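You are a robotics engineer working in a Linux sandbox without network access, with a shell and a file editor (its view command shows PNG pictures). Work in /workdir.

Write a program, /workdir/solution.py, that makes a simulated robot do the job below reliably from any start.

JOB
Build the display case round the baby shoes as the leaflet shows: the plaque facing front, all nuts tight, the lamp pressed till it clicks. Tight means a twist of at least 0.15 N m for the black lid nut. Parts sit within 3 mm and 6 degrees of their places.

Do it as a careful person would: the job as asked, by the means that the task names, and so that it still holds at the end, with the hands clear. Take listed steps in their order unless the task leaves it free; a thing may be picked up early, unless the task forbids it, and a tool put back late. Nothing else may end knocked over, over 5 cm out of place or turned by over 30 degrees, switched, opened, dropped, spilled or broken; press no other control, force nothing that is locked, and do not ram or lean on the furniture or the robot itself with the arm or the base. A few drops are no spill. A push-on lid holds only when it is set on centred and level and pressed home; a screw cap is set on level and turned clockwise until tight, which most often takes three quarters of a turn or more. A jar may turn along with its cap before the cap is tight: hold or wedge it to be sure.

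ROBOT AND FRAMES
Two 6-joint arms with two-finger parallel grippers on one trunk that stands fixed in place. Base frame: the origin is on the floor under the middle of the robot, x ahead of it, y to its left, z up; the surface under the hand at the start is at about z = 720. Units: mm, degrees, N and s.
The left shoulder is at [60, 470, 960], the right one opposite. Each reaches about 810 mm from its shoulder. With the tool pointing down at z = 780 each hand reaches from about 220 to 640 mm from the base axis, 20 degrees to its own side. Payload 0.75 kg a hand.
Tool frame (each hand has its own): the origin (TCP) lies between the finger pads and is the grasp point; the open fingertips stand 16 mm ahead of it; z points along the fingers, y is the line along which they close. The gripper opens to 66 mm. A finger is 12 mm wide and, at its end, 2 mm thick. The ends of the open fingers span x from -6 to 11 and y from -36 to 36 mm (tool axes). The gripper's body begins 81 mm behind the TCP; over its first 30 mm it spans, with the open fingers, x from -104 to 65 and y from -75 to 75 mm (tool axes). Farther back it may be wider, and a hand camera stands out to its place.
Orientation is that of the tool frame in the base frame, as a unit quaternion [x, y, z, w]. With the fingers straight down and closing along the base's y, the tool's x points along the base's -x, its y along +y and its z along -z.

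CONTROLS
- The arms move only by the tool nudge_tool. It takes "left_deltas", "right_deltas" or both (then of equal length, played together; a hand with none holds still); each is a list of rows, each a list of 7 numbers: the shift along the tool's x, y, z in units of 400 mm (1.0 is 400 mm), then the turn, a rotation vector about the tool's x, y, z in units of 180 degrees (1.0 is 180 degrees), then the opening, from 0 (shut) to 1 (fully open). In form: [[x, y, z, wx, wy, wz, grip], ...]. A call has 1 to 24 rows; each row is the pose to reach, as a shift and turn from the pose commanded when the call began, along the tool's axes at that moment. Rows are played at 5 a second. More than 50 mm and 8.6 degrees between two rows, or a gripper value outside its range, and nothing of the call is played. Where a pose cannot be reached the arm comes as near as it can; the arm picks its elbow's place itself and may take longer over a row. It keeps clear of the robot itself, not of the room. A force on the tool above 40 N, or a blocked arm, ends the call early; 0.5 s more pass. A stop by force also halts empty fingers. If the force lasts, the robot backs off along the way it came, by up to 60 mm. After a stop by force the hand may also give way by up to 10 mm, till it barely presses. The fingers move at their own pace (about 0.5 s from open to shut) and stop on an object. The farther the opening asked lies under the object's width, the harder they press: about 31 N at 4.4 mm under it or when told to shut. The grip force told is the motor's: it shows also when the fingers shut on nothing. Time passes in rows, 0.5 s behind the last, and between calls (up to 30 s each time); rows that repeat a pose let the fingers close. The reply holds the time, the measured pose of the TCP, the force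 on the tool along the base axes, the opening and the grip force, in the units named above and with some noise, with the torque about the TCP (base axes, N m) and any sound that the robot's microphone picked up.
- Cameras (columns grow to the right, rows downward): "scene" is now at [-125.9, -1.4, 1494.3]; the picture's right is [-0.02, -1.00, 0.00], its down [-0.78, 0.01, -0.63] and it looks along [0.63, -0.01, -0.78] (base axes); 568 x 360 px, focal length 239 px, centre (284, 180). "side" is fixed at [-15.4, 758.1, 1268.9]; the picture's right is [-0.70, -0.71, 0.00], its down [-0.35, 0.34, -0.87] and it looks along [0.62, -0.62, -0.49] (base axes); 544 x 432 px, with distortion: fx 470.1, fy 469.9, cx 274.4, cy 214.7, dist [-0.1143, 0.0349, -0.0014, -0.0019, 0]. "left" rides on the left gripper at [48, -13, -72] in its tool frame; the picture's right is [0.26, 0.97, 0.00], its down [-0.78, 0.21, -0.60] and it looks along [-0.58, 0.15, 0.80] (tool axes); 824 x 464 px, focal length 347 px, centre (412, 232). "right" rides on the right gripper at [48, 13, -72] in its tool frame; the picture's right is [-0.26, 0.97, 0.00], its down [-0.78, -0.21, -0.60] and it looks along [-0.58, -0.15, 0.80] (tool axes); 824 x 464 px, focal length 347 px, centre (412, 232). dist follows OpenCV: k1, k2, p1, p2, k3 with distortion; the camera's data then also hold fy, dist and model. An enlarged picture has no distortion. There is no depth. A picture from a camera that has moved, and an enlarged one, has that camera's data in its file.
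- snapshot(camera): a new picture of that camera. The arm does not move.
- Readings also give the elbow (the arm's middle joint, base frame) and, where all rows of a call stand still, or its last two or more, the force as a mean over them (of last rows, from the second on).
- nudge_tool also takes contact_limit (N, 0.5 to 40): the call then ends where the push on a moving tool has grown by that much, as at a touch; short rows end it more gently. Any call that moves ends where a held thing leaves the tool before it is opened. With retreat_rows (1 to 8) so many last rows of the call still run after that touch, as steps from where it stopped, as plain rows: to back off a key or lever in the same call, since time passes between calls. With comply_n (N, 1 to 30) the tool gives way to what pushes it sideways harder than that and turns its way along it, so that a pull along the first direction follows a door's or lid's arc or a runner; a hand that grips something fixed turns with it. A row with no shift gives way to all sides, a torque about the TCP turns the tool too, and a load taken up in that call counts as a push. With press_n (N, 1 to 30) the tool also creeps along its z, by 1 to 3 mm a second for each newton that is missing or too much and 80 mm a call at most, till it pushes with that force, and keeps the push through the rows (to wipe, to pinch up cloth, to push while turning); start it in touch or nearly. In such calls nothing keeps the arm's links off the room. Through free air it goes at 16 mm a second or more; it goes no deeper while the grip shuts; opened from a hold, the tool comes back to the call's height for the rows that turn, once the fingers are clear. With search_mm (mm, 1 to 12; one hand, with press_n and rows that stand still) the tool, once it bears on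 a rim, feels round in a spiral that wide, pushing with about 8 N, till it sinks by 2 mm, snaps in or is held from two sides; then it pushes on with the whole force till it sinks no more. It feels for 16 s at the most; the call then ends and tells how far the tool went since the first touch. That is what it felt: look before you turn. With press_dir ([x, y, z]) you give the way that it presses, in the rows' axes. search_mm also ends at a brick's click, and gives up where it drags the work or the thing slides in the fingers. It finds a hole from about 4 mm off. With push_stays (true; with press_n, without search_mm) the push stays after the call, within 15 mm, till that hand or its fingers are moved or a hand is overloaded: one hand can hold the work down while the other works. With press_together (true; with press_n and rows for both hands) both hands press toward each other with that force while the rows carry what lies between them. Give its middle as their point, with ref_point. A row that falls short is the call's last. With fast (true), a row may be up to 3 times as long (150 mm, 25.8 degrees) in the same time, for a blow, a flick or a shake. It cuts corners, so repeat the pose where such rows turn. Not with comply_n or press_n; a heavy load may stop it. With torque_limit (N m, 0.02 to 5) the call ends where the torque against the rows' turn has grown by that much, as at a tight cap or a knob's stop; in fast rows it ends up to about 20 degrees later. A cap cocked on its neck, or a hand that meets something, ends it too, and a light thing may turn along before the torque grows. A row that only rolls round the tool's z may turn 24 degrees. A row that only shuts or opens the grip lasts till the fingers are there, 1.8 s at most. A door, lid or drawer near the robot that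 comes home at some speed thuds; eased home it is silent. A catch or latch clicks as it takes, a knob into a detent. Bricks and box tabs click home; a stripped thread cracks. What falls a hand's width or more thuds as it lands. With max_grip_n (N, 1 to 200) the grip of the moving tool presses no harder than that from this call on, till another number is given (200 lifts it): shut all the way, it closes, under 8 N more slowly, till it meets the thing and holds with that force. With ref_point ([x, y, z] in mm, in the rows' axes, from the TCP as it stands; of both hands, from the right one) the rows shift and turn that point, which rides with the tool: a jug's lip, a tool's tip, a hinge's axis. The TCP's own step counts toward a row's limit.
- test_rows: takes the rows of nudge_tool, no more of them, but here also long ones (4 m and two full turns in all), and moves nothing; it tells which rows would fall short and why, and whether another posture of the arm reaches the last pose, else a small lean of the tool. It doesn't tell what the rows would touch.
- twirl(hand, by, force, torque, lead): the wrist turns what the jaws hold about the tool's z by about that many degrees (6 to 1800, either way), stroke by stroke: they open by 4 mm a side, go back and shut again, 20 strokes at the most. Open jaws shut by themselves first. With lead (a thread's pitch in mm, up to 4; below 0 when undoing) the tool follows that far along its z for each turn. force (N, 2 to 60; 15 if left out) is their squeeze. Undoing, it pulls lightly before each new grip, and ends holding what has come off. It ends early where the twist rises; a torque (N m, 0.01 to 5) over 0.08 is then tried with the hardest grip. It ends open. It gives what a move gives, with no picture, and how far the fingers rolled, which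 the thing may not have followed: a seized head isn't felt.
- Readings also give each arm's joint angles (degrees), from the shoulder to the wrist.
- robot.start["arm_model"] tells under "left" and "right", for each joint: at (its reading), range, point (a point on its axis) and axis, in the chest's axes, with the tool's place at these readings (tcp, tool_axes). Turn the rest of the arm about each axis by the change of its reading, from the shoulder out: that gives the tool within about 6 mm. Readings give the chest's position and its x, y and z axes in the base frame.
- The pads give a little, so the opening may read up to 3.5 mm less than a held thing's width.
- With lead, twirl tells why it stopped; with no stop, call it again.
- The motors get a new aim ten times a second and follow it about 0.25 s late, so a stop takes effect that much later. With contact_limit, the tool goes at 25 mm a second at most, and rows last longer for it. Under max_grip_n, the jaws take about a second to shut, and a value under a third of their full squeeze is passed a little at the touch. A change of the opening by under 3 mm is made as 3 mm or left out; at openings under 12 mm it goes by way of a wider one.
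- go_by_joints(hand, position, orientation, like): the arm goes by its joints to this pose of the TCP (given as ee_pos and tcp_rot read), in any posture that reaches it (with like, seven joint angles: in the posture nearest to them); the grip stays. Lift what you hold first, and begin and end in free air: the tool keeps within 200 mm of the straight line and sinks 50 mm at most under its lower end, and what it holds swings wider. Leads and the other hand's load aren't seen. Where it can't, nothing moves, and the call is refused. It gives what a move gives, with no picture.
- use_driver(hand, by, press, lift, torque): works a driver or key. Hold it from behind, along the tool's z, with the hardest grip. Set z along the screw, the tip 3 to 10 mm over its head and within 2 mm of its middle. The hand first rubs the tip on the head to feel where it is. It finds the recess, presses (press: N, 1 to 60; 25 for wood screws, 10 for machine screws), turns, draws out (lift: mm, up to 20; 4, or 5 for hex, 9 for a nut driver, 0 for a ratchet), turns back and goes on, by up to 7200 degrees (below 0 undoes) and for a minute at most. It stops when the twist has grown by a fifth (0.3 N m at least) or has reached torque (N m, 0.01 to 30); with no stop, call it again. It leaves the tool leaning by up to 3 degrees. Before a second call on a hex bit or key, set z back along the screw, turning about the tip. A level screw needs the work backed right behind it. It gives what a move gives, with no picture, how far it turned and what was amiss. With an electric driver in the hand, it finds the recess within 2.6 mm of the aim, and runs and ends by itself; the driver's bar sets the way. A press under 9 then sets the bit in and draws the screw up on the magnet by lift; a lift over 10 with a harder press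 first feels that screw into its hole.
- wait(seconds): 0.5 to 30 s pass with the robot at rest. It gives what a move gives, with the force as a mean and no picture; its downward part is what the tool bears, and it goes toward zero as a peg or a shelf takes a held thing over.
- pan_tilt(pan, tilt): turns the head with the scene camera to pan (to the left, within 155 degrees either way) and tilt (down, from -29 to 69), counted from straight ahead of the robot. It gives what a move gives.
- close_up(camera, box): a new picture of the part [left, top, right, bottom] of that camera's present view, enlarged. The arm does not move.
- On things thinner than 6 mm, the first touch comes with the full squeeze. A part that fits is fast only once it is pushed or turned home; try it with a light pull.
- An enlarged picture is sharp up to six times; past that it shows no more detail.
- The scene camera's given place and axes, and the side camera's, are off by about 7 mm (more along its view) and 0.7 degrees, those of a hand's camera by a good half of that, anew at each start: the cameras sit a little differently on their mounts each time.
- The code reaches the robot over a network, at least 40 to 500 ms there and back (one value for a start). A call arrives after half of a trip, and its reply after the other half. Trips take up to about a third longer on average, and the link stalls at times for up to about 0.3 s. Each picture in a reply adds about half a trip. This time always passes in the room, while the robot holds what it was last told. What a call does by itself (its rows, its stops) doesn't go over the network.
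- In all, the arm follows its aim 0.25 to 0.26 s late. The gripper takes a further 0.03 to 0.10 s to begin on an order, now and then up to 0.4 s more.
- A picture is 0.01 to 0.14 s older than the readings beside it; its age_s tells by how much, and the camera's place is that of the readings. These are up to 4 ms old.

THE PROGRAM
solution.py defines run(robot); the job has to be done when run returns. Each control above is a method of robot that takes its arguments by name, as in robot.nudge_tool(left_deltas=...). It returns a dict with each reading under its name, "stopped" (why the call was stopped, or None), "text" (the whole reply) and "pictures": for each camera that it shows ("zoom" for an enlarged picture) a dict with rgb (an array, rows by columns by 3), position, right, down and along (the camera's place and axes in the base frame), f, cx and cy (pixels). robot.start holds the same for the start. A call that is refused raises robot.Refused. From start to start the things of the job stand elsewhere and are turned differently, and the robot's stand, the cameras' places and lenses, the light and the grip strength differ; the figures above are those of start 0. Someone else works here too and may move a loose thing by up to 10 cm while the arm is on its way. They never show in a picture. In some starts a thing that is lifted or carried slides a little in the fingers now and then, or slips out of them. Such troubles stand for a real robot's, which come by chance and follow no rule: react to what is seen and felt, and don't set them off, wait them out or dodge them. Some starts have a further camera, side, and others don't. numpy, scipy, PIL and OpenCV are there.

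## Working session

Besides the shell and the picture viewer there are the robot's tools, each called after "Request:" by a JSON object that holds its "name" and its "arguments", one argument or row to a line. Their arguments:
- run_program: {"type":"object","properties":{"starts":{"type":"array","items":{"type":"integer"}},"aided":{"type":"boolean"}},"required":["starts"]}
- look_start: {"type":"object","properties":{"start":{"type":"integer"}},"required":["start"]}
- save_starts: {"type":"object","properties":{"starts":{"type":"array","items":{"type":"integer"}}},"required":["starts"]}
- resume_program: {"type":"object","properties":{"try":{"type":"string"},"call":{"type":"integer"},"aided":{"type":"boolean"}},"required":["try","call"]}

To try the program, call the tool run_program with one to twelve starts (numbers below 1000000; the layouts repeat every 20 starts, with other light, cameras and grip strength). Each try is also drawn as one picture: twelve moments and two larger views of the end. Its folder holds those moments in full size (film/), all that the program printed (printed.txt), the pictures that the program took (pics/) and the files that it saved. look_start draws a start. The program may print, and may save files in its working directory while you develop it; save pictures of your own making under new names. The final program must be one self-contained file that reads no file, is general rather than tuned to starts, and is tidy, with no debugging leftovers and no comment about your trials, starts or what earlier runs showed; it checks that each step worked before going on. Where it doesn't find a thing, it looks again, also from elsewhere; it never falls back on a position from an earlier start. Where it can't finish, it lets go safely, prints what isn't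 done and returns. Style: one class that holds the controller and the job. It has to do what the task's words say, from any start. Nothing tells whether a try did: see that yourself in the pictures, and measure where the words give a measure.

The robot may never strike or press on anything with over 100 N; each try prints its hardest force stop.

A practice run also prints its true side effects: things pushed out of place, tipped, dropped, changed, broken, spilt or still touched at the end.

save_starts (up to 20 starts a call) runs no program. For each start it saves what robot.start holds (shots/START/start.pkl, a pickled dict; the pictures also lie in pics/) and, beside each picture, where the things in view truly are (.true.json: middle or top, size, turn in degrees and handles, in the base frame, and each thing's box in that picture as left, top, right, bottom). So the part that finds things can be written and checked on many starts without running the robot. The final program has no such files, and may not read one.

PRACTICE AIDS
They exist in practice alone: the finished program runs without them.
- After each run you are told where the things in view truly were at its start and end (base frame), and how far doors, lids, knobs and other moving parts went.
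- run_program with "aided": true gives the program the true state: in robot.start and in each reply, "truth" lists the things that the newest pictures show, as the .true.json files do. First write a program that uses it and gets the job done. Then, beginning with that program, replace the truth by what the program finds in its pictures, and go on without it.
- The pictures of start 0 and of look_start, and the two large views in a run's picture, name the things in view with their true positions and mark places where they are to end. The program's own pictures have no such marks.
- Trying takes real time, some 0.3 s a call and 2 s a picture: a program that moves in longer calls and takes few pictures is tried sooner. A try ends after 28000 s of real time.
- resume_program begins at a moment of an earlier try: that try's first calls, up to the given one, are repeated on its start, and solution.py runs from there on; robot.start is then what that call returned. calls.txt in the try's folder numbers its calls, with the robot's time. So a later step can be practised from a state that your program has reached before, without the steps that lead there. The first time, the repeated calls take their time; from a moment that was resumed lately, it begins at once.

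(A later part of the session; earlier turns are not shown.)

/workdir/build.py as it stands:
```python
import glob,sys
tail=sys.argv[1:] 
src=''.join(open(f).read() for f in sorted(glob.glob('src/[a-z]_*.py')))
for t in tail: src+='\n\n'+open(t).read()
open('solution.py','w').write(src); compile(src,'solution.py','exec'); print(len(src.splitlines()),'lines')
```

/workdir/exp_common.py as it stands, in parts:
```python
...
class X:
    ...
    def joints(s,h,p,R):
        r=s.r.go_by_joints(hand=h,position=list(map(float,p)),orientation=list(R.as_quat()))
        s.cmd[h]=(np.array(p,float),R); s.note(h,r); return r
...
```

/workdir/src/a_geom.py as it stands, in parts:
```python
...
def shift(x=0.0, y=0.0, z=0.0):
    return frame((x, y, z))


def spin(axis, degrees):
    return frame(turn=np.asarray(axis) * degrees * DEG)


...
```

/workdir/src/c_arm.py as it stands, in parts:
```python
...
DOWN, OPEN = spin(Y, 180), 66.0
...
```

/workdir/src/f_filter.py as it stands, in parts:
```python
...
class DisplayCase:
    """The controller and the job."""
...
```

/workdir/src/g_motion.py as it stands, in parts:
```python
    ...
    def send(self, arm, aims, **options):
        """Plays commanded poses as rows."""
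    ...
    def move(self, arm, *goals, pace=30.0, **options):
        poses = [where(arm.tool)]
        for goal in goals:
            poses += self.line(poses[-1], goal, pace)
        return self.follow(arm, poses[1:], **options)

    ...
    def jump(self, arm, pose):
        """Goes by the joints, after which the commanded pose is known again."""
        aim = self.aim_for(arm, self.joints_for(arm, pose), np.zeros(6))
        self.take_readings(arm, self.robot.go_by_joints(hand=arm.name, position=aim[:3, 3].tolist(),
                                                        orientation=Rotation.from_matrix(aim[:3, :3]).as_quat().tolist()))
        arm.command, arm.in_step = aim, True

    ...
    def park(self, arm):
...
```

```bash
cd /workdir && for s in 125 133 138; do echo "=== $s"; grep -v " see " runs/011_start$s/log.txt | cut -c1-330; done
```

```text
=== 125
[10 t5] survey lost [] base [402.4  21.1 750. ]
[10 t5] PLAN shoe [32.  26.  -3.5] right tilt -20.0 hold [15.   0.  15.9] cost 2.23  
[27 t44]   close miss [-0.7  0.7 -0.2  0.  -0.2  0.1] gap 45.6 force 33.1 True
[36 t55] before [-0.7 -0.3  6.1 -0.1  0.2  0.1]
[37 t57] after [ 0.2  0.2  1.   0.2  0.2 -0.2]
[38 t57] seen [ 0.   0.3  1.1  0.5  0.3 -0.2]
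[42 t61] released [-0.1  0.9  0.6  1.8  0.9  0. ]
[42 t61] PLAN shoe [-32.   26.   -3.5] right tilt 5.0 hold [ 0.   0.  14.5] cost 2.14  
[50 t73]   close miss [-0.2  0.  -0.1  0.1 -0.2 -0.2] gap 42.5 force 33.1 True
[58 t82] before [ 0.4  0.2  6.2  0.2 -0.3  0.1]
[59 t84] after [-0.4 -1.2  0.7 -0.4  0.2 -0. ]
[60 t84] seen [-1.3  0.  -0.1 -0.3 -0.4 -0.5]
[64 t88] released [-0.5 -0.3 -0.5 -0.6 -1.1 -0.5]
[64 t88] PLAN plaque [-36. -71.  -6.] right tilt 0.0 hold [-10.   0.  21.] cost 0.57  
[71 t98]   close miss [ 0.5 -1.  -0.6  0.3  0.1 -0. ] gap 2.7 force 32.8 True
[82 t113] before [ 0.1  1.1  8.7  0.3 -0.  -0.2]
[83 t131]    CALL nudge_tool {'press_n': 8, 'search_mm': 3} stopped None right joints allow a turn about the tool's z of: [30.0, -310.0] | the right tool went since the first touch: [0.8, -4.0, -0.6]
[83 t131] after [ 3.6  1.2  4.7  2.6 -1.6 -0.5]
[84 t131] seen [ 3.6  1.1  4.6  2.2 -1.6 -0.8]
[88 t135] released [-1.1 -2.2 -3.6 -1.2 -5.1  0.2]
[88 t135] PLAN cube [ 28. -71.  -7.] right tilt -5.0 hold [ 0.   0.  17.5] cost 0.75  
[97 t147]   close miss [-0.1 -0.5 -0.3 -0.1 -0.  -0.1] gap 22.6 force 32.6 True
[107 t159] before [-0.6 -0.8  9.4 -0.3  0.2  0.1]
[108 t177]    CALL nudge_tool {'press_n': 8, 'search_mm': 3} stopped None right joints allow a turn about the tool's z of: [210.0, -130.0] | the right tool went since the first touch: [0.1, -1.7, -0.6]
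[108 t177] after [ 4.   2.2  5.8 -0.5 -1.7 -1.1]
[109 t177] seen [ 3.9  2.1  5.8 -0.2 -1.5 -1.2]
[113 t181] released [-15.4  17.3   2.4   1.6  -1.2 -10. ]
[113 t181] PLAN post [  70. -105.   -5.] right tilt -15.0 hold [ 0.   0.  56.5] cost 0.77  
[123 t193]   close miss [ 0.7 -0.5 -0.3  0.1  0.2 -0.3] gap 19.1 force 32.8 True
[134 t210] before [-0.1 -0.1 99.8 -0.1 -0.1 -0.1]
[135 t224]    CALL nudge_tool {'press_n': 8, 'search_mm': 3} stopped None right joints allow a turn about the tool's z of: [60.0, -290.0] | the right tool went since the first touch: [-2.7, -4.8, -68.3]
[135 t224] after [ 0.3  0.7 26.8  1.7  0.2  1.1]
[136 t226] down [ 0.5 -0.3 -2.2  0.2  0.   0.1]
[137 t226] seen [ 0.5 -0.5 -2.1  0.2  0.4  0.3]
[141 t230] released [-1.1 -0.9 -5.8 -0.1  0.3  0.4]
[141 t230] PLAN post [ 70. 105.  -5.] left tilt -10.0 hold [ 0.  0. 56.] cost 0.71  
[159 t262]   close miss [-0.6  0.5 -0.8  0.1 -0.   0.2] gap 19.1 force 32.9 True
[171 t280] before [ 0.3 -0.1 99.  -0.2 -0.   0.1]
[172 t290]    CALL nudge_tool {'press_n': 8, 'search_mm': 3} stopped None left joints allow a turn about the tool's z of: [290.0, -50.0] | the left tool went since the first touch: [-3.5, 4.0, -72.0]
[172 t290] after [ 1.6 -1.8 23.5 -2.4 -1.5  0.7]
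[173 t292] down [ 1.5 -0.5 -1.  -0.4 -0.   0. ]
[174 t292] seen [ 0.3  0.1 -1.6 -0.2  0.2 -0. ]
[178 t297] released [-0.2  0.6 -2.6  0.   0.2  0.1]
[178 t297] PLAN post [ -70. -105.   -5.] right tilt -30.0 hold [ 0.   0.  72.5] cost 2.16  
[188 t314]   close miss [ 0.8 -0.7 -0.2  0.1  0.1 -0.1] gap 19.1 force 33.1 True
[196 t323] before [ 0.8 -0.3 99.7  0.1 -0.3 -0. ]
[197 t336]    CALL nudge_tool {'press_n': 8, 'search_mm': 3} stopped None right joints allow a turn about the tool's z of: [200.0, -140.0]
[197 t336] after [-0.5  0.  17.9 -0.2 -0.1  0.1]
[198 t338] down [-0.5 -0.7 -1.8 -0.7 -0.  -0.2]
[199 t338] seen [ 0.2 -1.1 -1.9 -0.7  0.  -0.2]
[203 t342] released [-0.3 -1.2 -5.5 -0.3  0.1  0. ]
[203 t342] PLAN post [-70. 105.  -5.] left tilt -30.0 hold [ 0.   0.  72.5] cost 2.62  
[214 t359]   close miss [-2.8 -0.7  4.   0.2 -0.3  0.2] gap 19.5 force 32.8 True
[223 t373] before [-0.2  0.3 98.8  0.2  0.2  0. ]
[224 t384]    CALL nudge_tool {'press_n': 8, 'search_mm': 3} stopped None left joints allow a turn about the tool's z of: [210.0, -130.0] | the left tool went since the first touch: [0.6, -1.2, -70.6]
[224 t384] after [ 0.8 -0.9 24.5  0.2  0.2  0.3]
[225 t386] down [ 0.5 -0.7 -1.4 -0.4  0.4 -0. ]
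[226 t386] seen [ 0.7 -0.3 -1.3 -0.5  0.1  0.1]
[230 t392] released [-0.5  0.4 -2.1 -0.2 -0.3  0.3]
[232 t397] END cpu 14.32
=== 133
[10 t6] survey lost [] base [407.1 -54.9 750. ]
[10 t6] PLAN shoe [32.  26.  -3.5] right tilt -5.0 hold [ 0.   0.  14.5] cost 0.97  
[27 t50]   close miss [ 0.7 -0.8 -0.1  0.3  0.1  0.1] gap 42.6 force 32.8 True
[37 t63] before [-0.9  0.3  4.6  0.   0.3  0.1]
[38 t64] after [-1.4 -0.1  0.8 -0.1  0.2 -0. ]
[39 t64] seen [-1.7 -0.   0.8 -0.2  0.3  0.1]
[43 t70] released [-2.  -0.6 -0.7 -0.9  1.   0.2]
[43 t70] PLAN shoe [-32.   26.   -3.5] right tilt 0.0 hold [ 0.  0. 14.] cost 1.69  
[51 t84]   close miss [-0.3  0.2  0.  -0.1 -0.  -0.1] gap 42.9 force 33.3 True
[61 t96] before [ 0.8 -0.7  5.1 -0.1 -0.  -0.1]
[62 t98] after [ 0.1 -0.1  1.  -0.   0.  -0.1]
[63 t98] seen [-0.2 -0.2  1.1 -0.1  0.1 -0. ]
[67 t103] released [-1.1 -0.4  0.9 -0.5 -0.6 -0.5]
[67 t103] PLAN plaque [-36. -71.  -6.] right tilt -15.0 hold [ 0.   0.  22.5] cost 0.57  
[75 t117]   close miss [-0.8  0.4  0.2 -0.2 -0.   0.3] gap 2.8 force 32.8 True
[85 t132] before [ 0.4 -0.6  9.1 -0.3 -0.   0.1]
[86 t151]    CALL nudge_tool {'press_n': 8, 'search_mm': 3} stopped None right joints allow a turn about the tool's z of: [200.0, -140.0] | the right tool went since the first touch: [0.2, 0.6, -0.1]
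[86 t151] after [ 1.   0.7 -4.2 -0.1 -0.2  0.5]
[87 t151] seen [ 0.9  0.7 -4.3 -0.1 -0.1  0.6]
[91 t155] released [ 5.3  0.7 -6.8  0.9 -1.2  0.3]
[91 t155] PLAN cube [ 28. -71.  -7.] right tilt -10.0 hold [ 0.  0. 18.] cost 0.67  
[100 t169]   close miss [-0.  -0.2  0.4 -0.   0.1  0.1] gap 22.8 force 32.7 True
[110 t182] before [-0.7 -0.3  9.5 -0.2  0.4 -0.1]
[111 t201]    CALL nudge_tool {'press_n': 8, 'search_mm': 3} stopped None right joints allow a turn about the tool's z of: [210.0, -140.0] | the right tool went since the first touch: [0.4, 0.2, -0.1]
[111 t201] after [ 4.4  5.2  5.5  0.9 -0.7  1.1]
[112 t201] seen [ 4.3  5.6  5.4  1.3 -0.4  1. ]
[116 t206] released [ 5.3  7.1  3.2  1.8 -0.6  0.3]
[116 t206] PLAN post [  70. -105.   -5.] right tilt -5.0 hold [ 0.   0.  55.5] cost 0.39  
[126 t220]   close miss [-0.5  1.7  4.2 -0.3 -0.1 -0.2] gap 19.4 force 32.6 True
[137 t236] before [-0.9  0.  98.8 -0.2  0.3  0.1]
[138 t250]    CALL nudge_tool {'press_n': 8, 'search_mm': 3} stopped None right joints allow a turn about the tool's z of: [130.0, -210.0] | the right tool went since the first touch: [-3.1, -4.4, -68.4]
[138 t250] after [-0.7 -1.9 27.4  0.2 -0.1 -0.9]
[139 t252] down [-2.2 -3.4 -0.7 -0.5  0.7 -0.5]
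[140 t252] seen [-1.1 -1.3 -0.7 -0.2  0.4  0.2]
[144 t257] released [ 0.4 -0.5 -5.1  0.1 -0.1 -0.5]
[144 t257] PLAN post [ 70. 105.  -5.] left tilt -30.0 hold [ 0.   0.  72.5] cost 2.59  
[157 t285] FAIL the post is not where it was
[157 t285] PLAN post [ -70. -105.   -5.] right tilt -20.0 hold [ 0.   0.  56.9] cost 0.8  
[168 t306]   close miss [-2.2  0.2  3.2 -0.2 -0.2 -0.2] gap 19.3 force 32.8 True
[176 t317] before [-0.2 -0.1 99.4 -0.1  0.1 -0.1]
[177 t330]    CALL nudge_tool {'press_n': 8, 'search_mm': 3} stopped None right joints allow a turn about the tool's z of: [190.0, -150.0]
[177 t330] after [ 0.7  0.1 19.2 -0.1 -0.1 -0. ]
[178 t332] down [ 1.  -0.2 -1.6 -0.  -0.4 -0. ]
[179 t332] seen [ 0.3 -0.3 -1.4 -0.  -0.3  0. ]
[183 t337] released [ 0.3 -1.2 -6.  -0.5  0.4  0. ]
[183 t337] PLAN post [-70. 105.  -5.] left tilt -30.0 hold [ 0.   0.  72.5] cost 2.55  
[193 t355]   close miss [ 0.1 -0.2  0.7  0.   0.4  0.5] gap 19.6 force 33.3 True
[203 t368] before [ -0.6   0.1 100.9   0.1  -0.   -0.1]
[204 t386]    CALL nudge_tool {'press_n': 8, 'search_mm': 3} stopped None left joints allow a turn about the tool's z of: [80.0, -260.0] | the left tool went since the first touch: [-0.5, -2.3, -6.0]
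[204 t386] after [ 6.4 -8.  88.7 -1.9 -2.1  0.4]
[205 t390] down [ 26.3 -12.4  21.3  -3.1  -3.2  -1. ]
[206 t390] seen [ 26.3 -12.4  21.3  -3.1  -3.2  -1. ]
[210 t395] released [ -4.1   1.8 -19.5   0.5   0.7  -1.3]
[213 t403] END cpu 13.52
=== 138
[10 t4] survey lost [] base [444.8  46.  750. ]
[10 t4] PLAN shoe [32.  26.  -3.5] right tilt -35.0 hold [15.   0.  16.8] cost 4.02  
[28 t48]   close miss [-0.5  0.8  0.1  0.2  0.1  0. ] gap 45.6 force 23.4 True
[38 t60] before [ 1.6 -0.8  3.4  0.   0.1 -0.4]
[39 t61] after [ 2.4  2.1  2.6  0.7 -0.7 -0. ]
[40 t61] seen [ 2.3  1.9  2.6  0.6 -0.6 -0.1]
[44 t66] released [ 1.8  1.3  1.  -2.7 -2.9 -0.2]
[44 t66] PLAN shoe [-32.   26.   -3.5] right tilt -20.0 hold [15.   0.  15.9] cost 4.43  
[51 t75]   close miss [-1.   0.3 -0.1 -0.1  0.1  0. ] gap 45.6 force 23.0 True
[60 t85] before [-0.4  0.1  5.8  0.1 -0.1  0.3]
[61 t86] after [-0.5  0.1  0.3  0.1  0.5 -0. ]
[62 t86] seen [-0.3  0.   0.3 -0.1  0.4 -0. ]
[66 t91] released [ 0.4  0.1 -0.5 -0.6  0.9  0.8]
[66 t91] PLAN plaque [-36. -71.  -6.] right tilt 0.0 hold [-10.   0.  21.] cost 0.9  
[75 t105]   close miss [ 0.5  0.5  0.8 -0.   0.1 -0.1] gap 3.1 force 23.0 True
[85 t119] before [-0.3 -0.4  8.  -0.2  0.1 -0.1]
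[86 t123]    CALL nudge_tool {'press_n': 8, 'search_mm': 3} stopped stopped in row 2 (right hand): it sank and bears again, or is held from two sides; the commanded pose is now the measured one right joints allow a turn about the tool's z of: [30.0, -310.0] | the right tool went since the first touch: [0.0, -0.2, -7.3] | stopped
[86 t123] after [ 0.1 -0.2 -2.9 -0.4  0.1  0. ]
[87 t123] seen [ 0.2 -0.5 -3.  -0.3  0.1 -0.1]
[91 t127] released [-0.4 -1.  -3.  -0.7  0.4 -0.1]
[91 t127] PLAN cube [ 28. -71.  -7.] right tilt 15.0 hold [ 0.   0.  18.5] cost 1.94  
[102 t143]   close miss [ 0.2 -0.3  0.9 -0.1  0.  -0.1] gap 23.1 force 22.9 True
[112 t155] before [-0.1  0.1  9.2 -0.1  0.   0.1]
[113 t174]    CALL nudge_tool {'press_n': 8, 'search_mm': 3} stopped None right joints allow a turn about the tool's z of: [120.0, -230.0] | the right tool went since the first touch: [0.4, 0.4, -0.9]
[113 t174] after [ 4.4  5.8  4.6  1.3 -0.9  1.7]
[114 t174] seen [ 4.1  6.3  5.   1.3 -0.8  1.6]
[118 t178] released [13.6 -1.1 -4.   1.3 -1.   1. ]
[118 t178] PLAN post [  70. -105.   -5.] right tilt -40.0 hold [ 0.   0.  72.9] cost 4.39  
[128 t194]   close miss [-0.5 -0.1 -0.4 -0.1 -0.  -0.1] gap 19.4 force 23.1 True
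[141 t218] before [-0.8 -0.3 99.1 -0.3  0.1  0.1]
[142 t231]    CALL nudge_tool {'press_n': 8, 'search_mm': 3} stopped None right joints allow a turn about the tool's z of: [80.0, -270.0]
[142 t231] after [ 3.7  2.8 37.5  0.7 -0.8  0.5]
[143 t233] down [ 2.6  2.5 -1.6  0.9 -0.  -0.1]
[144 t233] seen [ 1.1  2.  -1.4  0.7  0.2 -0.5]
[148 t236] released [ -0.5  -2.  -17.3  -0.2   0.8  -0.8]
[148 t236] PLAN post [ 70. 105.  -5.] left tilt -20.0 hold [ 0.   0.  56.9] cost 0.98  
[166 t268]   close miss [ 0.8 -0.  -0.2  0.1 -0.1  0.1] gap 19.4 force 23.1 True
[176 t284] before [-0.2  0.2 99.7  0.   0.  -0.1]
[177 t302]    CALL nudge_tool {'press_n': 8, 'search_mm': 3} stopped None left joints allow a turn about the tool's z of: [280.0, -60.0] | the left tool went since the first touch: [1.6, 1.9, -1.4]
[177 t302] after [ 5.2 -2.3 92.8 -1.7 -0.4 -1.5]
[178 t305]    CALL nudge_tool {} stopped stopped in row 13 (left hand): the force on the tool passed its limit at 44 N (the readings are from after the stop); the commanded pose is now the measured one left joints allow a turn about the tool's z of: [280.0, -60.0] | stops so far: 1, the hardest at 44 N | stopped in row 13 (left 
[178 t305] down [  9.6 -11.4  37.3  -2.4  -1.9   0.5]
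[179 t305] seen [ 10.3 -11.7  37.5  -2.5  -1.9   0.5]
[183 t309] released [ 11.  -11.9  37.6  -2.5  -2.1   0.6]
[183 t309] PLAN post [ -70. -105.   -5.] left tilt -25.0 hold [ 0.   0.  72.3] cost 2.84  
[194 t327]   close miss [-4.2 -0.7  4.7  0.5 -0.6 -0.3] gap 19.4 force 22.9 True
[204 t343] before [  0.3  -0.1 100.4   0.   -0.1   0.1]
[205 t361]    CALL nudge_tool {'press_n': 8, 'search_mm': 3} stopped None left joints allow a turn about the tool's z of: [310.0, -40.0] | the left tool went since the first touch: [-1.0, 2.0, -2.2] | stops so far: 1, the hardest at 44 N
[205 t361] after [ 2.1 -4.9 92.4 -2.7 -1.  -1.1]
[206 t365] down [ -6.1   3.9 -20.7   0.8   0.6   0.6]
[207 t365] seen [ -1.4  -0.9 -20.4   0.7   0.9   2.2]
[211 t369] released [  0.7   9.7 -29.1   2.3   1.1   2.2]
[211 t369] PLAN post [-70. 105.  -5.] left tilt -45.0 hold [ 0.  0. 73.] cost 5.01  
[222 t391]   close miss [ 0.2  0.8 -0.6 -0.1 -0.3  0.3] gap 19.4 force 22.1 True
[234 t412] before [-0.1  0.3 98.8  0.  -0.2  0.1]
[235 t427]    CALL nudge_tool {'press_n': 8, 'search_mm': 3} stopped None left joints allow a turn about the tool's z of: [230.0, -120.0] | the left tool went since the first touch: [-0.1, 0.1, -4.5] | stops so far: 1, the hardest at 44 N
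[235 t427] after [ 0.6 -2.2 20.2 -1.  -0.  -0.4]
[236 t429] down [ 0.2 -2.1 -2.7 -0.9  0.3  0.2]
[237 t429] seen [-0.6 -1.7 -2.3 -0.8  0.2  0.1]
[241 t433] released [-0.3 -0.7 -4.2  0.5 -0.8 -2. ]
[243 t438] END cpu 15.97
```

```bash
cd /workdir && cat > dev/sheet.py <<'E'
"""python3 dev/sheet.py out.jpg run_dir n1 n2 ... [-c cols] [-s scale] [-r] (raw pics)"""
import sys,cv2,numpy as np,glob,os
a=sys.argv[1:]; cols=2; sc=1.0; raw=False; crop=None
if '-c' in a: i=a.index('-c'); cols=int(a[i+1]); del a[i:i+2]
if '-s' in a: i=a.index('-s'); sc=float(a[i+1]); del a[i:i+2]
if '-x' in a: i=a.index('-x'); crop=list(map(int,a[i+1].split(','))); del a[i:i+2]
if '-r' in a: raw=True; a.remove('-r')
out=a[0]; d=None; ims=[]
for t in a[1:]:
    if not t.isdigit(): d=glob.glob(t+'*')[0] if not os.path.isdir(t) else t; continue
    f=f'{d}/ov/{int(t):04d}.jpg'
    if raw or not os.path.exists(f): f=sorted(glob.glob(f'{d}/pics/{int(t):03d}_*.png')+glob.glob(f'{d}/pics/{int(t):04d}_*.png'))[0]
    im=cv2.imread(f)
    if crop: im=im[crop[1]:crop[3],crop[0]:crop[2]]
    im=cv2.resize(im,None,fx=sc,fy=sc,interpolation=cv2.INTER_CUBIC); cv2.putText(im,d[-3:]+':'+t,(4,im.shape[0]-8),0,.6,(0,255,255),2); ims.append(im)
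h=max(i.shape[0] for i in ims); w=max(i.shape[1] for i in ims)
ims=[np.pad(i,((0,h-i.shape[0]),(0,w-i.shape[1]),(0,0))) for i in ims]
while len(ims)%cols: ims.append(np.zeros_like(ims[0]))
cv2.imwrite(out,np.vstack([np.hstack(ims[i:i+cols]) for i in range(0,len(ims),cols)]),[1,90])
E
ls runs/011_start125/pics | head -30 | tr '\n' ' '; ls runs/011_start125/ov | tr '\n' ' '; python3 dev/sheet.py /tmp/a.jpg runs/011_start125 80 84 88 103 109 113 -c 2
```

```text
000_left.json 000_left.png 000_right.json 000_right.png 000_scene.json 000_scene.png 000_side.json 000_side.png 004_scene.json 004_scene.png 005_zoom.json 005_zoom.png 006_zoom.json 006_zoom.png 007_zoom.json 007_zoom.png 008_zoom.json 008_zoom.png 009_zoom.json 009_zoom.png 010_zoom.json 010_zoom.png 013_right.json 013_right.png 015_right.json 015_right.png 018_right.json 018_right.png 022_right.json 022_right.png 0012.jpg 0014.jpg 0016.jpg 0019.jpg 0022.jpg 0024.jpg 0029.jpg 0031.jpg 0033.jpg 0038.jpg 0042.jpg 0045.jpg 0047.jpg 0052.jpg 0054.jpg 0056.jpg 0060.jpg 0064.jpg 0066.jpg 0068.jpg 0073.jpg 0076.jpg 0078.jpg 0084.jpg 0088.jpg 0092.jpg 0094.jpg 0099.jpg 0101.jpg 0103.jpg 0109.jpg 0113.jpg 0117.jpg 0119.jpg 0125.jpg 0129.jpg 0131.jpg 0137.jpg 0141.jpg 0145.jpg 0147.jpg 0149.jpg 0152.jpg 0154.jpg 0156.jpg 0161.jpg 0165.jpg 0167.jpg 0174.jpg 0178.jpg 0183.jpg 0185.jpg 0190.jpg 0192.jpg 0194.jpg 0199.jpg 0203.jpg 0208.jpg 0210.jpg 0216.jpg 0219.jpg 0221.jpg 0226.jpg 0230.jpg 
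```

```bash
cd /workdir && python3 dev/sheet.py /tmp/a.jpg runs/011_start125 78 84 88 103 109 113 -c 2
```

```text
(no output)
```

View /tmp/a.jpg

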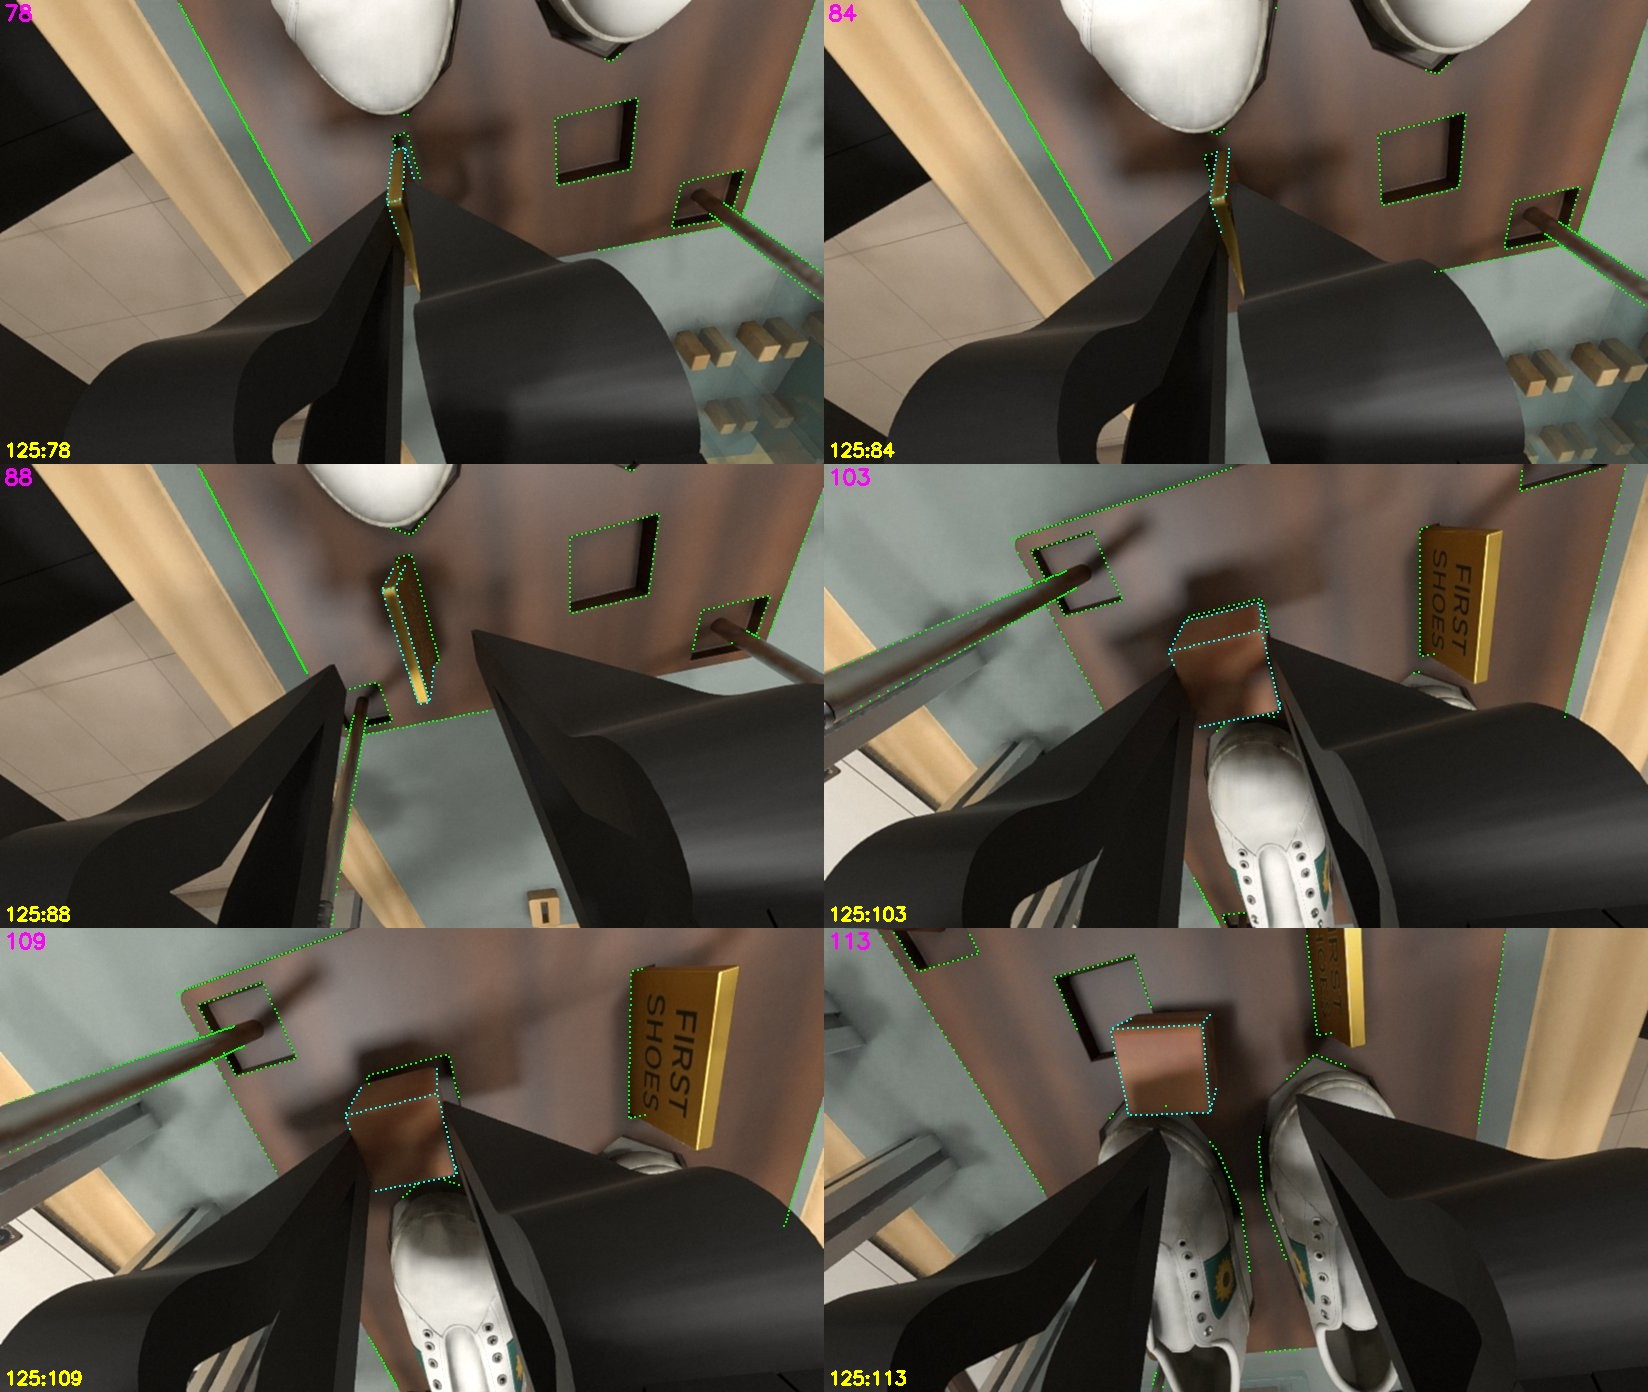

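```bash
cd /workdir && ls runs/011_start133/ov | tr '\n' ' ' | cut -c150-; ls runs/011_start138/ov | tr '\n' ' '| cut -c300-; grep -A3 "^\[15[4-7] " runs/011_start133/log.txt | cut -c1-200 | tail -12; head -5 runs/011_start133/calls.txt | cut -c1-300; ls runs; ls runs/009*/ | head -20; cat dev/ctl.py
```

```text
jpg 0067.jpg 0070.jpg 0072.jpg 0077.jpg 0080.jpg 0082.jpg 0087.jpg 0091.jpg 0095.jpg 0097.jpg 0102.jpg 0104.jpg 0106.jpg 0112.jpg 0116.jpg 0120.jpg 0122.jpg 0128.jpg 0131.jpg 0133.jpg 0140.jpg 0144.jpg 0148.jpg 0150.jpg 0152.jpg 0155.jpg 0157.jpg 0162.jpg 0164.jpg 0170.jpg 0172.jpg 0174.jpg 0179.jpg 0183.jpg 0188.jpg 0190.jpg 0195.jpg 0197.jpg 0199.jpg 0206.jpg 0210.jpg 
25.jpg 0130.jpg 0135.jpg 0137.jpg 0144.jpg 0148.jpg 0152.jpg 0154.jpg 0156.jpg 0159.jpg 0161.jpg 0163.jpg 0168.jpg 0172.jpg 0174.jpg 0179.jpg 0183.jpg 0188.jpg 0190.jpg 0196.jpg 0200.jpg 0202.jpg 0207.jpg 0211.jpg 0217.jpg 0219.jpg 0224.jpg 0229.jpg 0231.jpg 0237.jpg 0241.jpg 
[155 t281]      see left fingers ok m0.85 n70 [-0.1 -0.  -0.   0.2 -0.1 -0.1] sd [0.1 0.1 0.1 0.1 0.1 0.1]
[155 t281]      see left base ok m0.79 n135 [-0.1  1.4 -0.1  0.1 -0.1  0.1] sd [0.1 0.1 0.2 0.1 0.1 0. ]
[157 t285]      see left base ok m0.80 n78 [-1.5 -1.3  0.9 -0.3 -0.2 -0.3] sd [0.2 0.1 0.4 0.2 0.2 0.1]
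[157 t285]      see left post NO m0.37 n103 [-2.3  0.8 -0.8 -0.4 -0.3  1.9] sd [0.3 0.4 0.8 0.3 0.2 0.4]
[157 t285] FAIL the post is not where it was
[157 t285] PLAN post [ -70. -105.   -5.] right tilt -20.0 hold [ 0.   0.  56.9] cost 0.8  
[162 t299]      see right base ok m0.63 n99 [ 0.1 -6.5  0.2 -0.1 -0.3 -3.1] sd [0.1 0.2 0.3 0.1 0.2 0.1]
[162 t299]      see right post ok m0.89 n106 [ 1.5  0.1 -4.3  0.   0.3 -0.1] sd [0.2 0.2 0.7 0.2 0.2 0.3]
[164 t301]      see right base ok m0.50 n43 [ 0.4 -0.   1.1 -0.  -0.1  0.1] sd [0.2 0.3 0.5 0.2 0.2 0.1]
1 2.2 s go_by_joints
2 4.3 s go_by_joints
3 5.8 s pan_tilt
4 6.0 s snapshot
5 6.4 s close_up
001_start0
003_start0
004_start17
005_start11
005_start15
005_start17
005_start6
006_start17
007_start17
008_start11
008_start17
009_start17
010_start100
010_start101
010_start102
010_start103
010_start107
010_start109
010_start110
010_start112
010_start113
010_start114
010_start116
010_start119
011_start125
011_start133
011_start137
011_start138
calls.txt
film
film.png
log.pkl
pics
printed.txt
solution.py
import pickle
BAND=np.array([.24,.65,.42,.13,.08,.24])
def sag(q):
    up,fo=np.sin((q[1]+11.3)*DEG),np.sin((q[1]+q[2])*DEG)
    ha=fo*np.cos(q[4]*DEG)+np.cos((q[1]+q[2])*DEG)*np.sin(q[4]*DEG)*np.cos(q[3]*DEG)
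    return np.array([0,.65*(up+fo+.3*ha),.63*(fo+.3*ha),0,.23*ha,0])
DOWN=spin(Y,180)
def run(robot):
    SH={'left':np.array([60,470,960.]),'right':np.array([60,-470,960.])}
    out=dict(start=dict(robot.start),shots=[],log=[],probe=[])
    def rp(r,h): return frame(r[h+'_ee_pos'],Rotation.from_quat(r[h+'_tcp_rot']).as_matrix())
    A={}
    def jump(h,T):
        r=robot.go_by_joints(hand=h,position=T[:3,3].tolist(),orientation=Rotation.from_matrix(T[:3,:3]).as_quat().tolist())
        A[h]=Record(cmd=T,q=backward(SH[h],rp(r,h)),trim=np.zeros((2,6)),T=rp(r,h))
    def park(h): jump(h,shift(300,520 if h=='left' else -520,1020)@DOWN)
    for h in SH: park(h)
    robot.pan_tilt(pan=0,tilt=52)
    def shot(c,box=None):
        r=robot.snapshot(camera=c) if box is None else robot.close_up(camera=c,box=box)
        p=list(r['pictures'].values())[0]; out['shots'].append(dict(p,cam=c,box=box)); out['truth']=out.get('truth') or r.get('truth'); return p
    p=shot('scene'); z=1000/p['f']; w,hh=568/z,360/z
    def proj(P):
        d=np.array(P)-p['position']; k=d@p['along']; return np.array([p['f']*(d@p['right'])/k+p['cx'],p['f']*(d@p['down'])/k+p['cy']])
    u=np.array([proj(P) for P in([230,640,720],[230,-640,720],[720,0,810])]); lo,hi=u.min(0),u.max(0)
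    for cy in np.linspace(lo[1]+hh/2,hi[1]-hh/2,int(np.ceil((hi[1]-lo[1])/hh))):
        for cx in np.linspace(lo[0]+w/2,hi[0]-w/2,int(np.ceil((hi[0]-lo[0])/w))):
            shot('scene',[float(cx-w/2),float(cy-hh/2),float(cx+w/2),float(cy+hh/2)])
    def step(h,targets,V,learn=True):
        a=A[h]; rows=[]; prev=a.q
        for T in targets:
            q=backward(SH[h],T); d=np.clip((q-prev)/V['eps'],-1,1); prev=q; w=np.array([(1-d)/2,(1+d)/2])
            aim=forward(SH[h],q-sag(q)+d*BAND*V['band']-(a.trim*w).sum(0))
            rows.append(list(step_between(a.cmd,aim)/[400,400,400,180,180,180])+[.5])
        r=robot.nudge_tool(**{h+'_deltas':rows}); a.cmd=aim; a.T=rp(r,h); a.q=backward(SH[h],a.T)
        if learn: a.trim+=V['gain']*(a.q-q)*(V['share']+(1-V['share'])*w)
    rng=np.random.default_rng(int(abs(robot.start['left_ee_pos'][0]*10)))
    Vs=[dict(gain=.6,share=.5,eps=.04,band=1,float=0),dict(gain=.6,share=.5,eps=.04,band=1,float=.4),dict(gain=.4,share=.8,eps=.1,band=.9,float=.4),dict(gain=.7,share=1,eps=.3,band=.8,float=.4)]
    for n in range(4):
        h=['left','right'][n%2]; s=1 if h=='left' else -1
        while True:
            P=np.array([rng.uniform(300,480),s*rng.uniform(-30,300),rng.uniform(900,920)])
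            T=frame(P)@spin(Z,np.degrees(np.arctan2(P[1]-SH[h][1],P[0]-60))+rng.uniform(-40,40))@spin(Y,-rng.choice([0,0,15,30]))@DOWN
            if backward(SH[h],T)[2]>32: break
        for v,V in enumerate(Vs):
            jump(h,shift(rng.uniform(-25,0),rng.uniform(-20,20),60)@T); a=A[h]
            step(h,[shift(z=z)@T for z in (45,32,22,16)],V)
            for k,zz in enumerate([14,12,10,8,6,4,2,0,0,0,0,0,0]):
                G=shift(z=zz)@T@(shift(.8,-.8) if k>=10 else np.eye(4)); e=step_between(G,a.T); e[:3]=0; e[3:]=np.clip(e[3:],-V['float'],V['float'])*[1,1,.3]
                step(h,[nudged(G,e)],V)
                hd=spin(Z,a.q[0])[:3,:3]
                out['log'].append((n,v,k,*(hd.T@(a.T[:3,3]-G[:3,3])),*(hd.T@Rotation.from_matrix(a.T[:3,:3]@G[:3,:3].T).as_rotvec()/DEG)))
        shot(h); park(h)
    pickle.dump(out,open('log.pkl','wb'))
```

```bash
cd /workdir && cat > dev/stiff.py <<'E'
import pickle
def run(robot):
    j=DisplayCase(robot); out=[]
    for a in j.arms: j.park(a)
    def rec(a,tag):
        r=a.reply; out.append(dict(tag=tag,arm=a.name,aim=a.command.copy(),q=a.joints.copy(),F=r.get(a.name+'_mean force',r[a.name+'_force']),M=r[a.name+'_torque'],text=r['text'] if len(out)<3 or r['stopped'] else '',stopped=r['stopped']))
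    for n,(ai,P,yaw,tilt) in enumerate([(1,(300,-150),60,0),(0,(310,30),-60,25),(1,(300,-330),100,30)]):
        a=j.arms[ai]; a.opening=0
        T=shift(*P,720+16)@spin(Z,yaw)@spin(Y,-tilt)@DOWN
        j.jump(a,shift(z=120)@T); j.move(a,shift(z=25)@T)
        c=a.command.copy()
        path=[(0,0,-z) for z in range(5,66,5)]+[(x,y,-65) for x,y in((4,0),(8,0),(12,0),(4,0),(-4,0),(-12,0),(0,0),(0,6),(0,12),(0,20),(0,0),(0,-10),(0,-20),(0,0))]+[(0,0,-z) for z in range(55,0,-10)]
        for p in path:
            r=j.send(a,[shift(*p)@c]*3); rec(a,(n,)+p)
            if r['stopped']: break
        j.move(a,shift(z=120)@T); j.park(a)
    pickle.dump(out,open('log.pkl','wb'))
E
python3 build.py dev/stiff.py
```

```text
1278 lines
```

Request:
{"name": "run_program", "arguments": {
  "starts": [0]
}}

```text
start 0: the program ran to its end; ended at 161 s after 113 calls; force stops 0; side effects: none; picture: runs/012_start0/film.png
truly, at the start (base frame, mm): baby shoe middle [503.0, -135.0, 754.0], turned -90.0 degrees; baby shoe middle [425.0, -135.0, 754.0], turned -90.0 degrees; cedar cube middle [548.0, -289.0, 742.0], turned 58.0 degrees; brass plaque middle [498.0, -265.0, 746.0], turned -90.0 degrees; grooved corner post middle [645.0, 190.0, 771.0], turned -90.0 degrees; grooved corner post middle [645.0, 130.0, 771.0], turned -90.0 degrees; grooved corner post middle [645.0, 70.0, 771.0], turned -90.0 degrees; grooved corner post middle [645.0, 10.0, 771.0], turned -90.0 degrees; green back panel middle [668.0, -170.0, 768.0], turned -90.0 degrees; long clear pane middle [633.0, -170.0, 768.0], turned -90.0 degrees; short clear pane middle [598.0, -170.0, 768.0], turned -90.0 degrees; short clear pane middle [563.0, -170.0, 768.0], turned -90.0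 degrees; clear case lid middle [578.0, 380.0, 751.0], turned -90.0 degrees; black lid nut middle [428.0, 492.0, 736.0], turned -90.0 degrees; black lid nut middle [428.0, 439.0, 736.0], turned -90.0 degrees; black lid nut middle [428.0, 386.0, 736.0], turned -90.0 degrees
truly, at the end (base frame, mm): baby shoe middle [503.0, -135.0, 754.0], turned -90.0 degrees; baby shoe middle [425.0, -135.0, 754.0], turned -90.0 degrees; cedar cube middle [548.0, -289.0, 742.0], turned 58.0 degrees; brass plaque middle [498.0, -265.0, 746.0], turned -90.0 degrees; grooved corner post middle [645.0, 190.0, 771.0], turned -90.0 degrees; grooved corner post middle [645.0, 130.0, 771.0], turned -90.0 degrees; grooved corner post middle [645.0, 70.0, 771.0], turned -90.0 degrees; grooved corner post middle [645.0, 10.0, 771.0], turned -90.0 degrees; green back panel middle [668.0, -170.0, 768.0], turned -90.0 degrees; long clear pane middle [633.0, -170.0, 768.0], turned -90.0 degrees; short clear pane middle [598.0, -170.0, 768.0], turned -90.0 degrees; short clear pane middle [563.0, -170.0, 768.0], turned -90.0 degrees; clear case lid middle [578.0, 380.0, 751.0], turned -90.0 degrees; black lid nut middle [428.0, 492.0, 736.0], turned -90.0 degrees; black lid nut middle [428.0, 439.0, 736.0], turned -90.0 degrees; black lid nut middle [428.0, 386.0, 736.0], turned -90.0 degrees
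```

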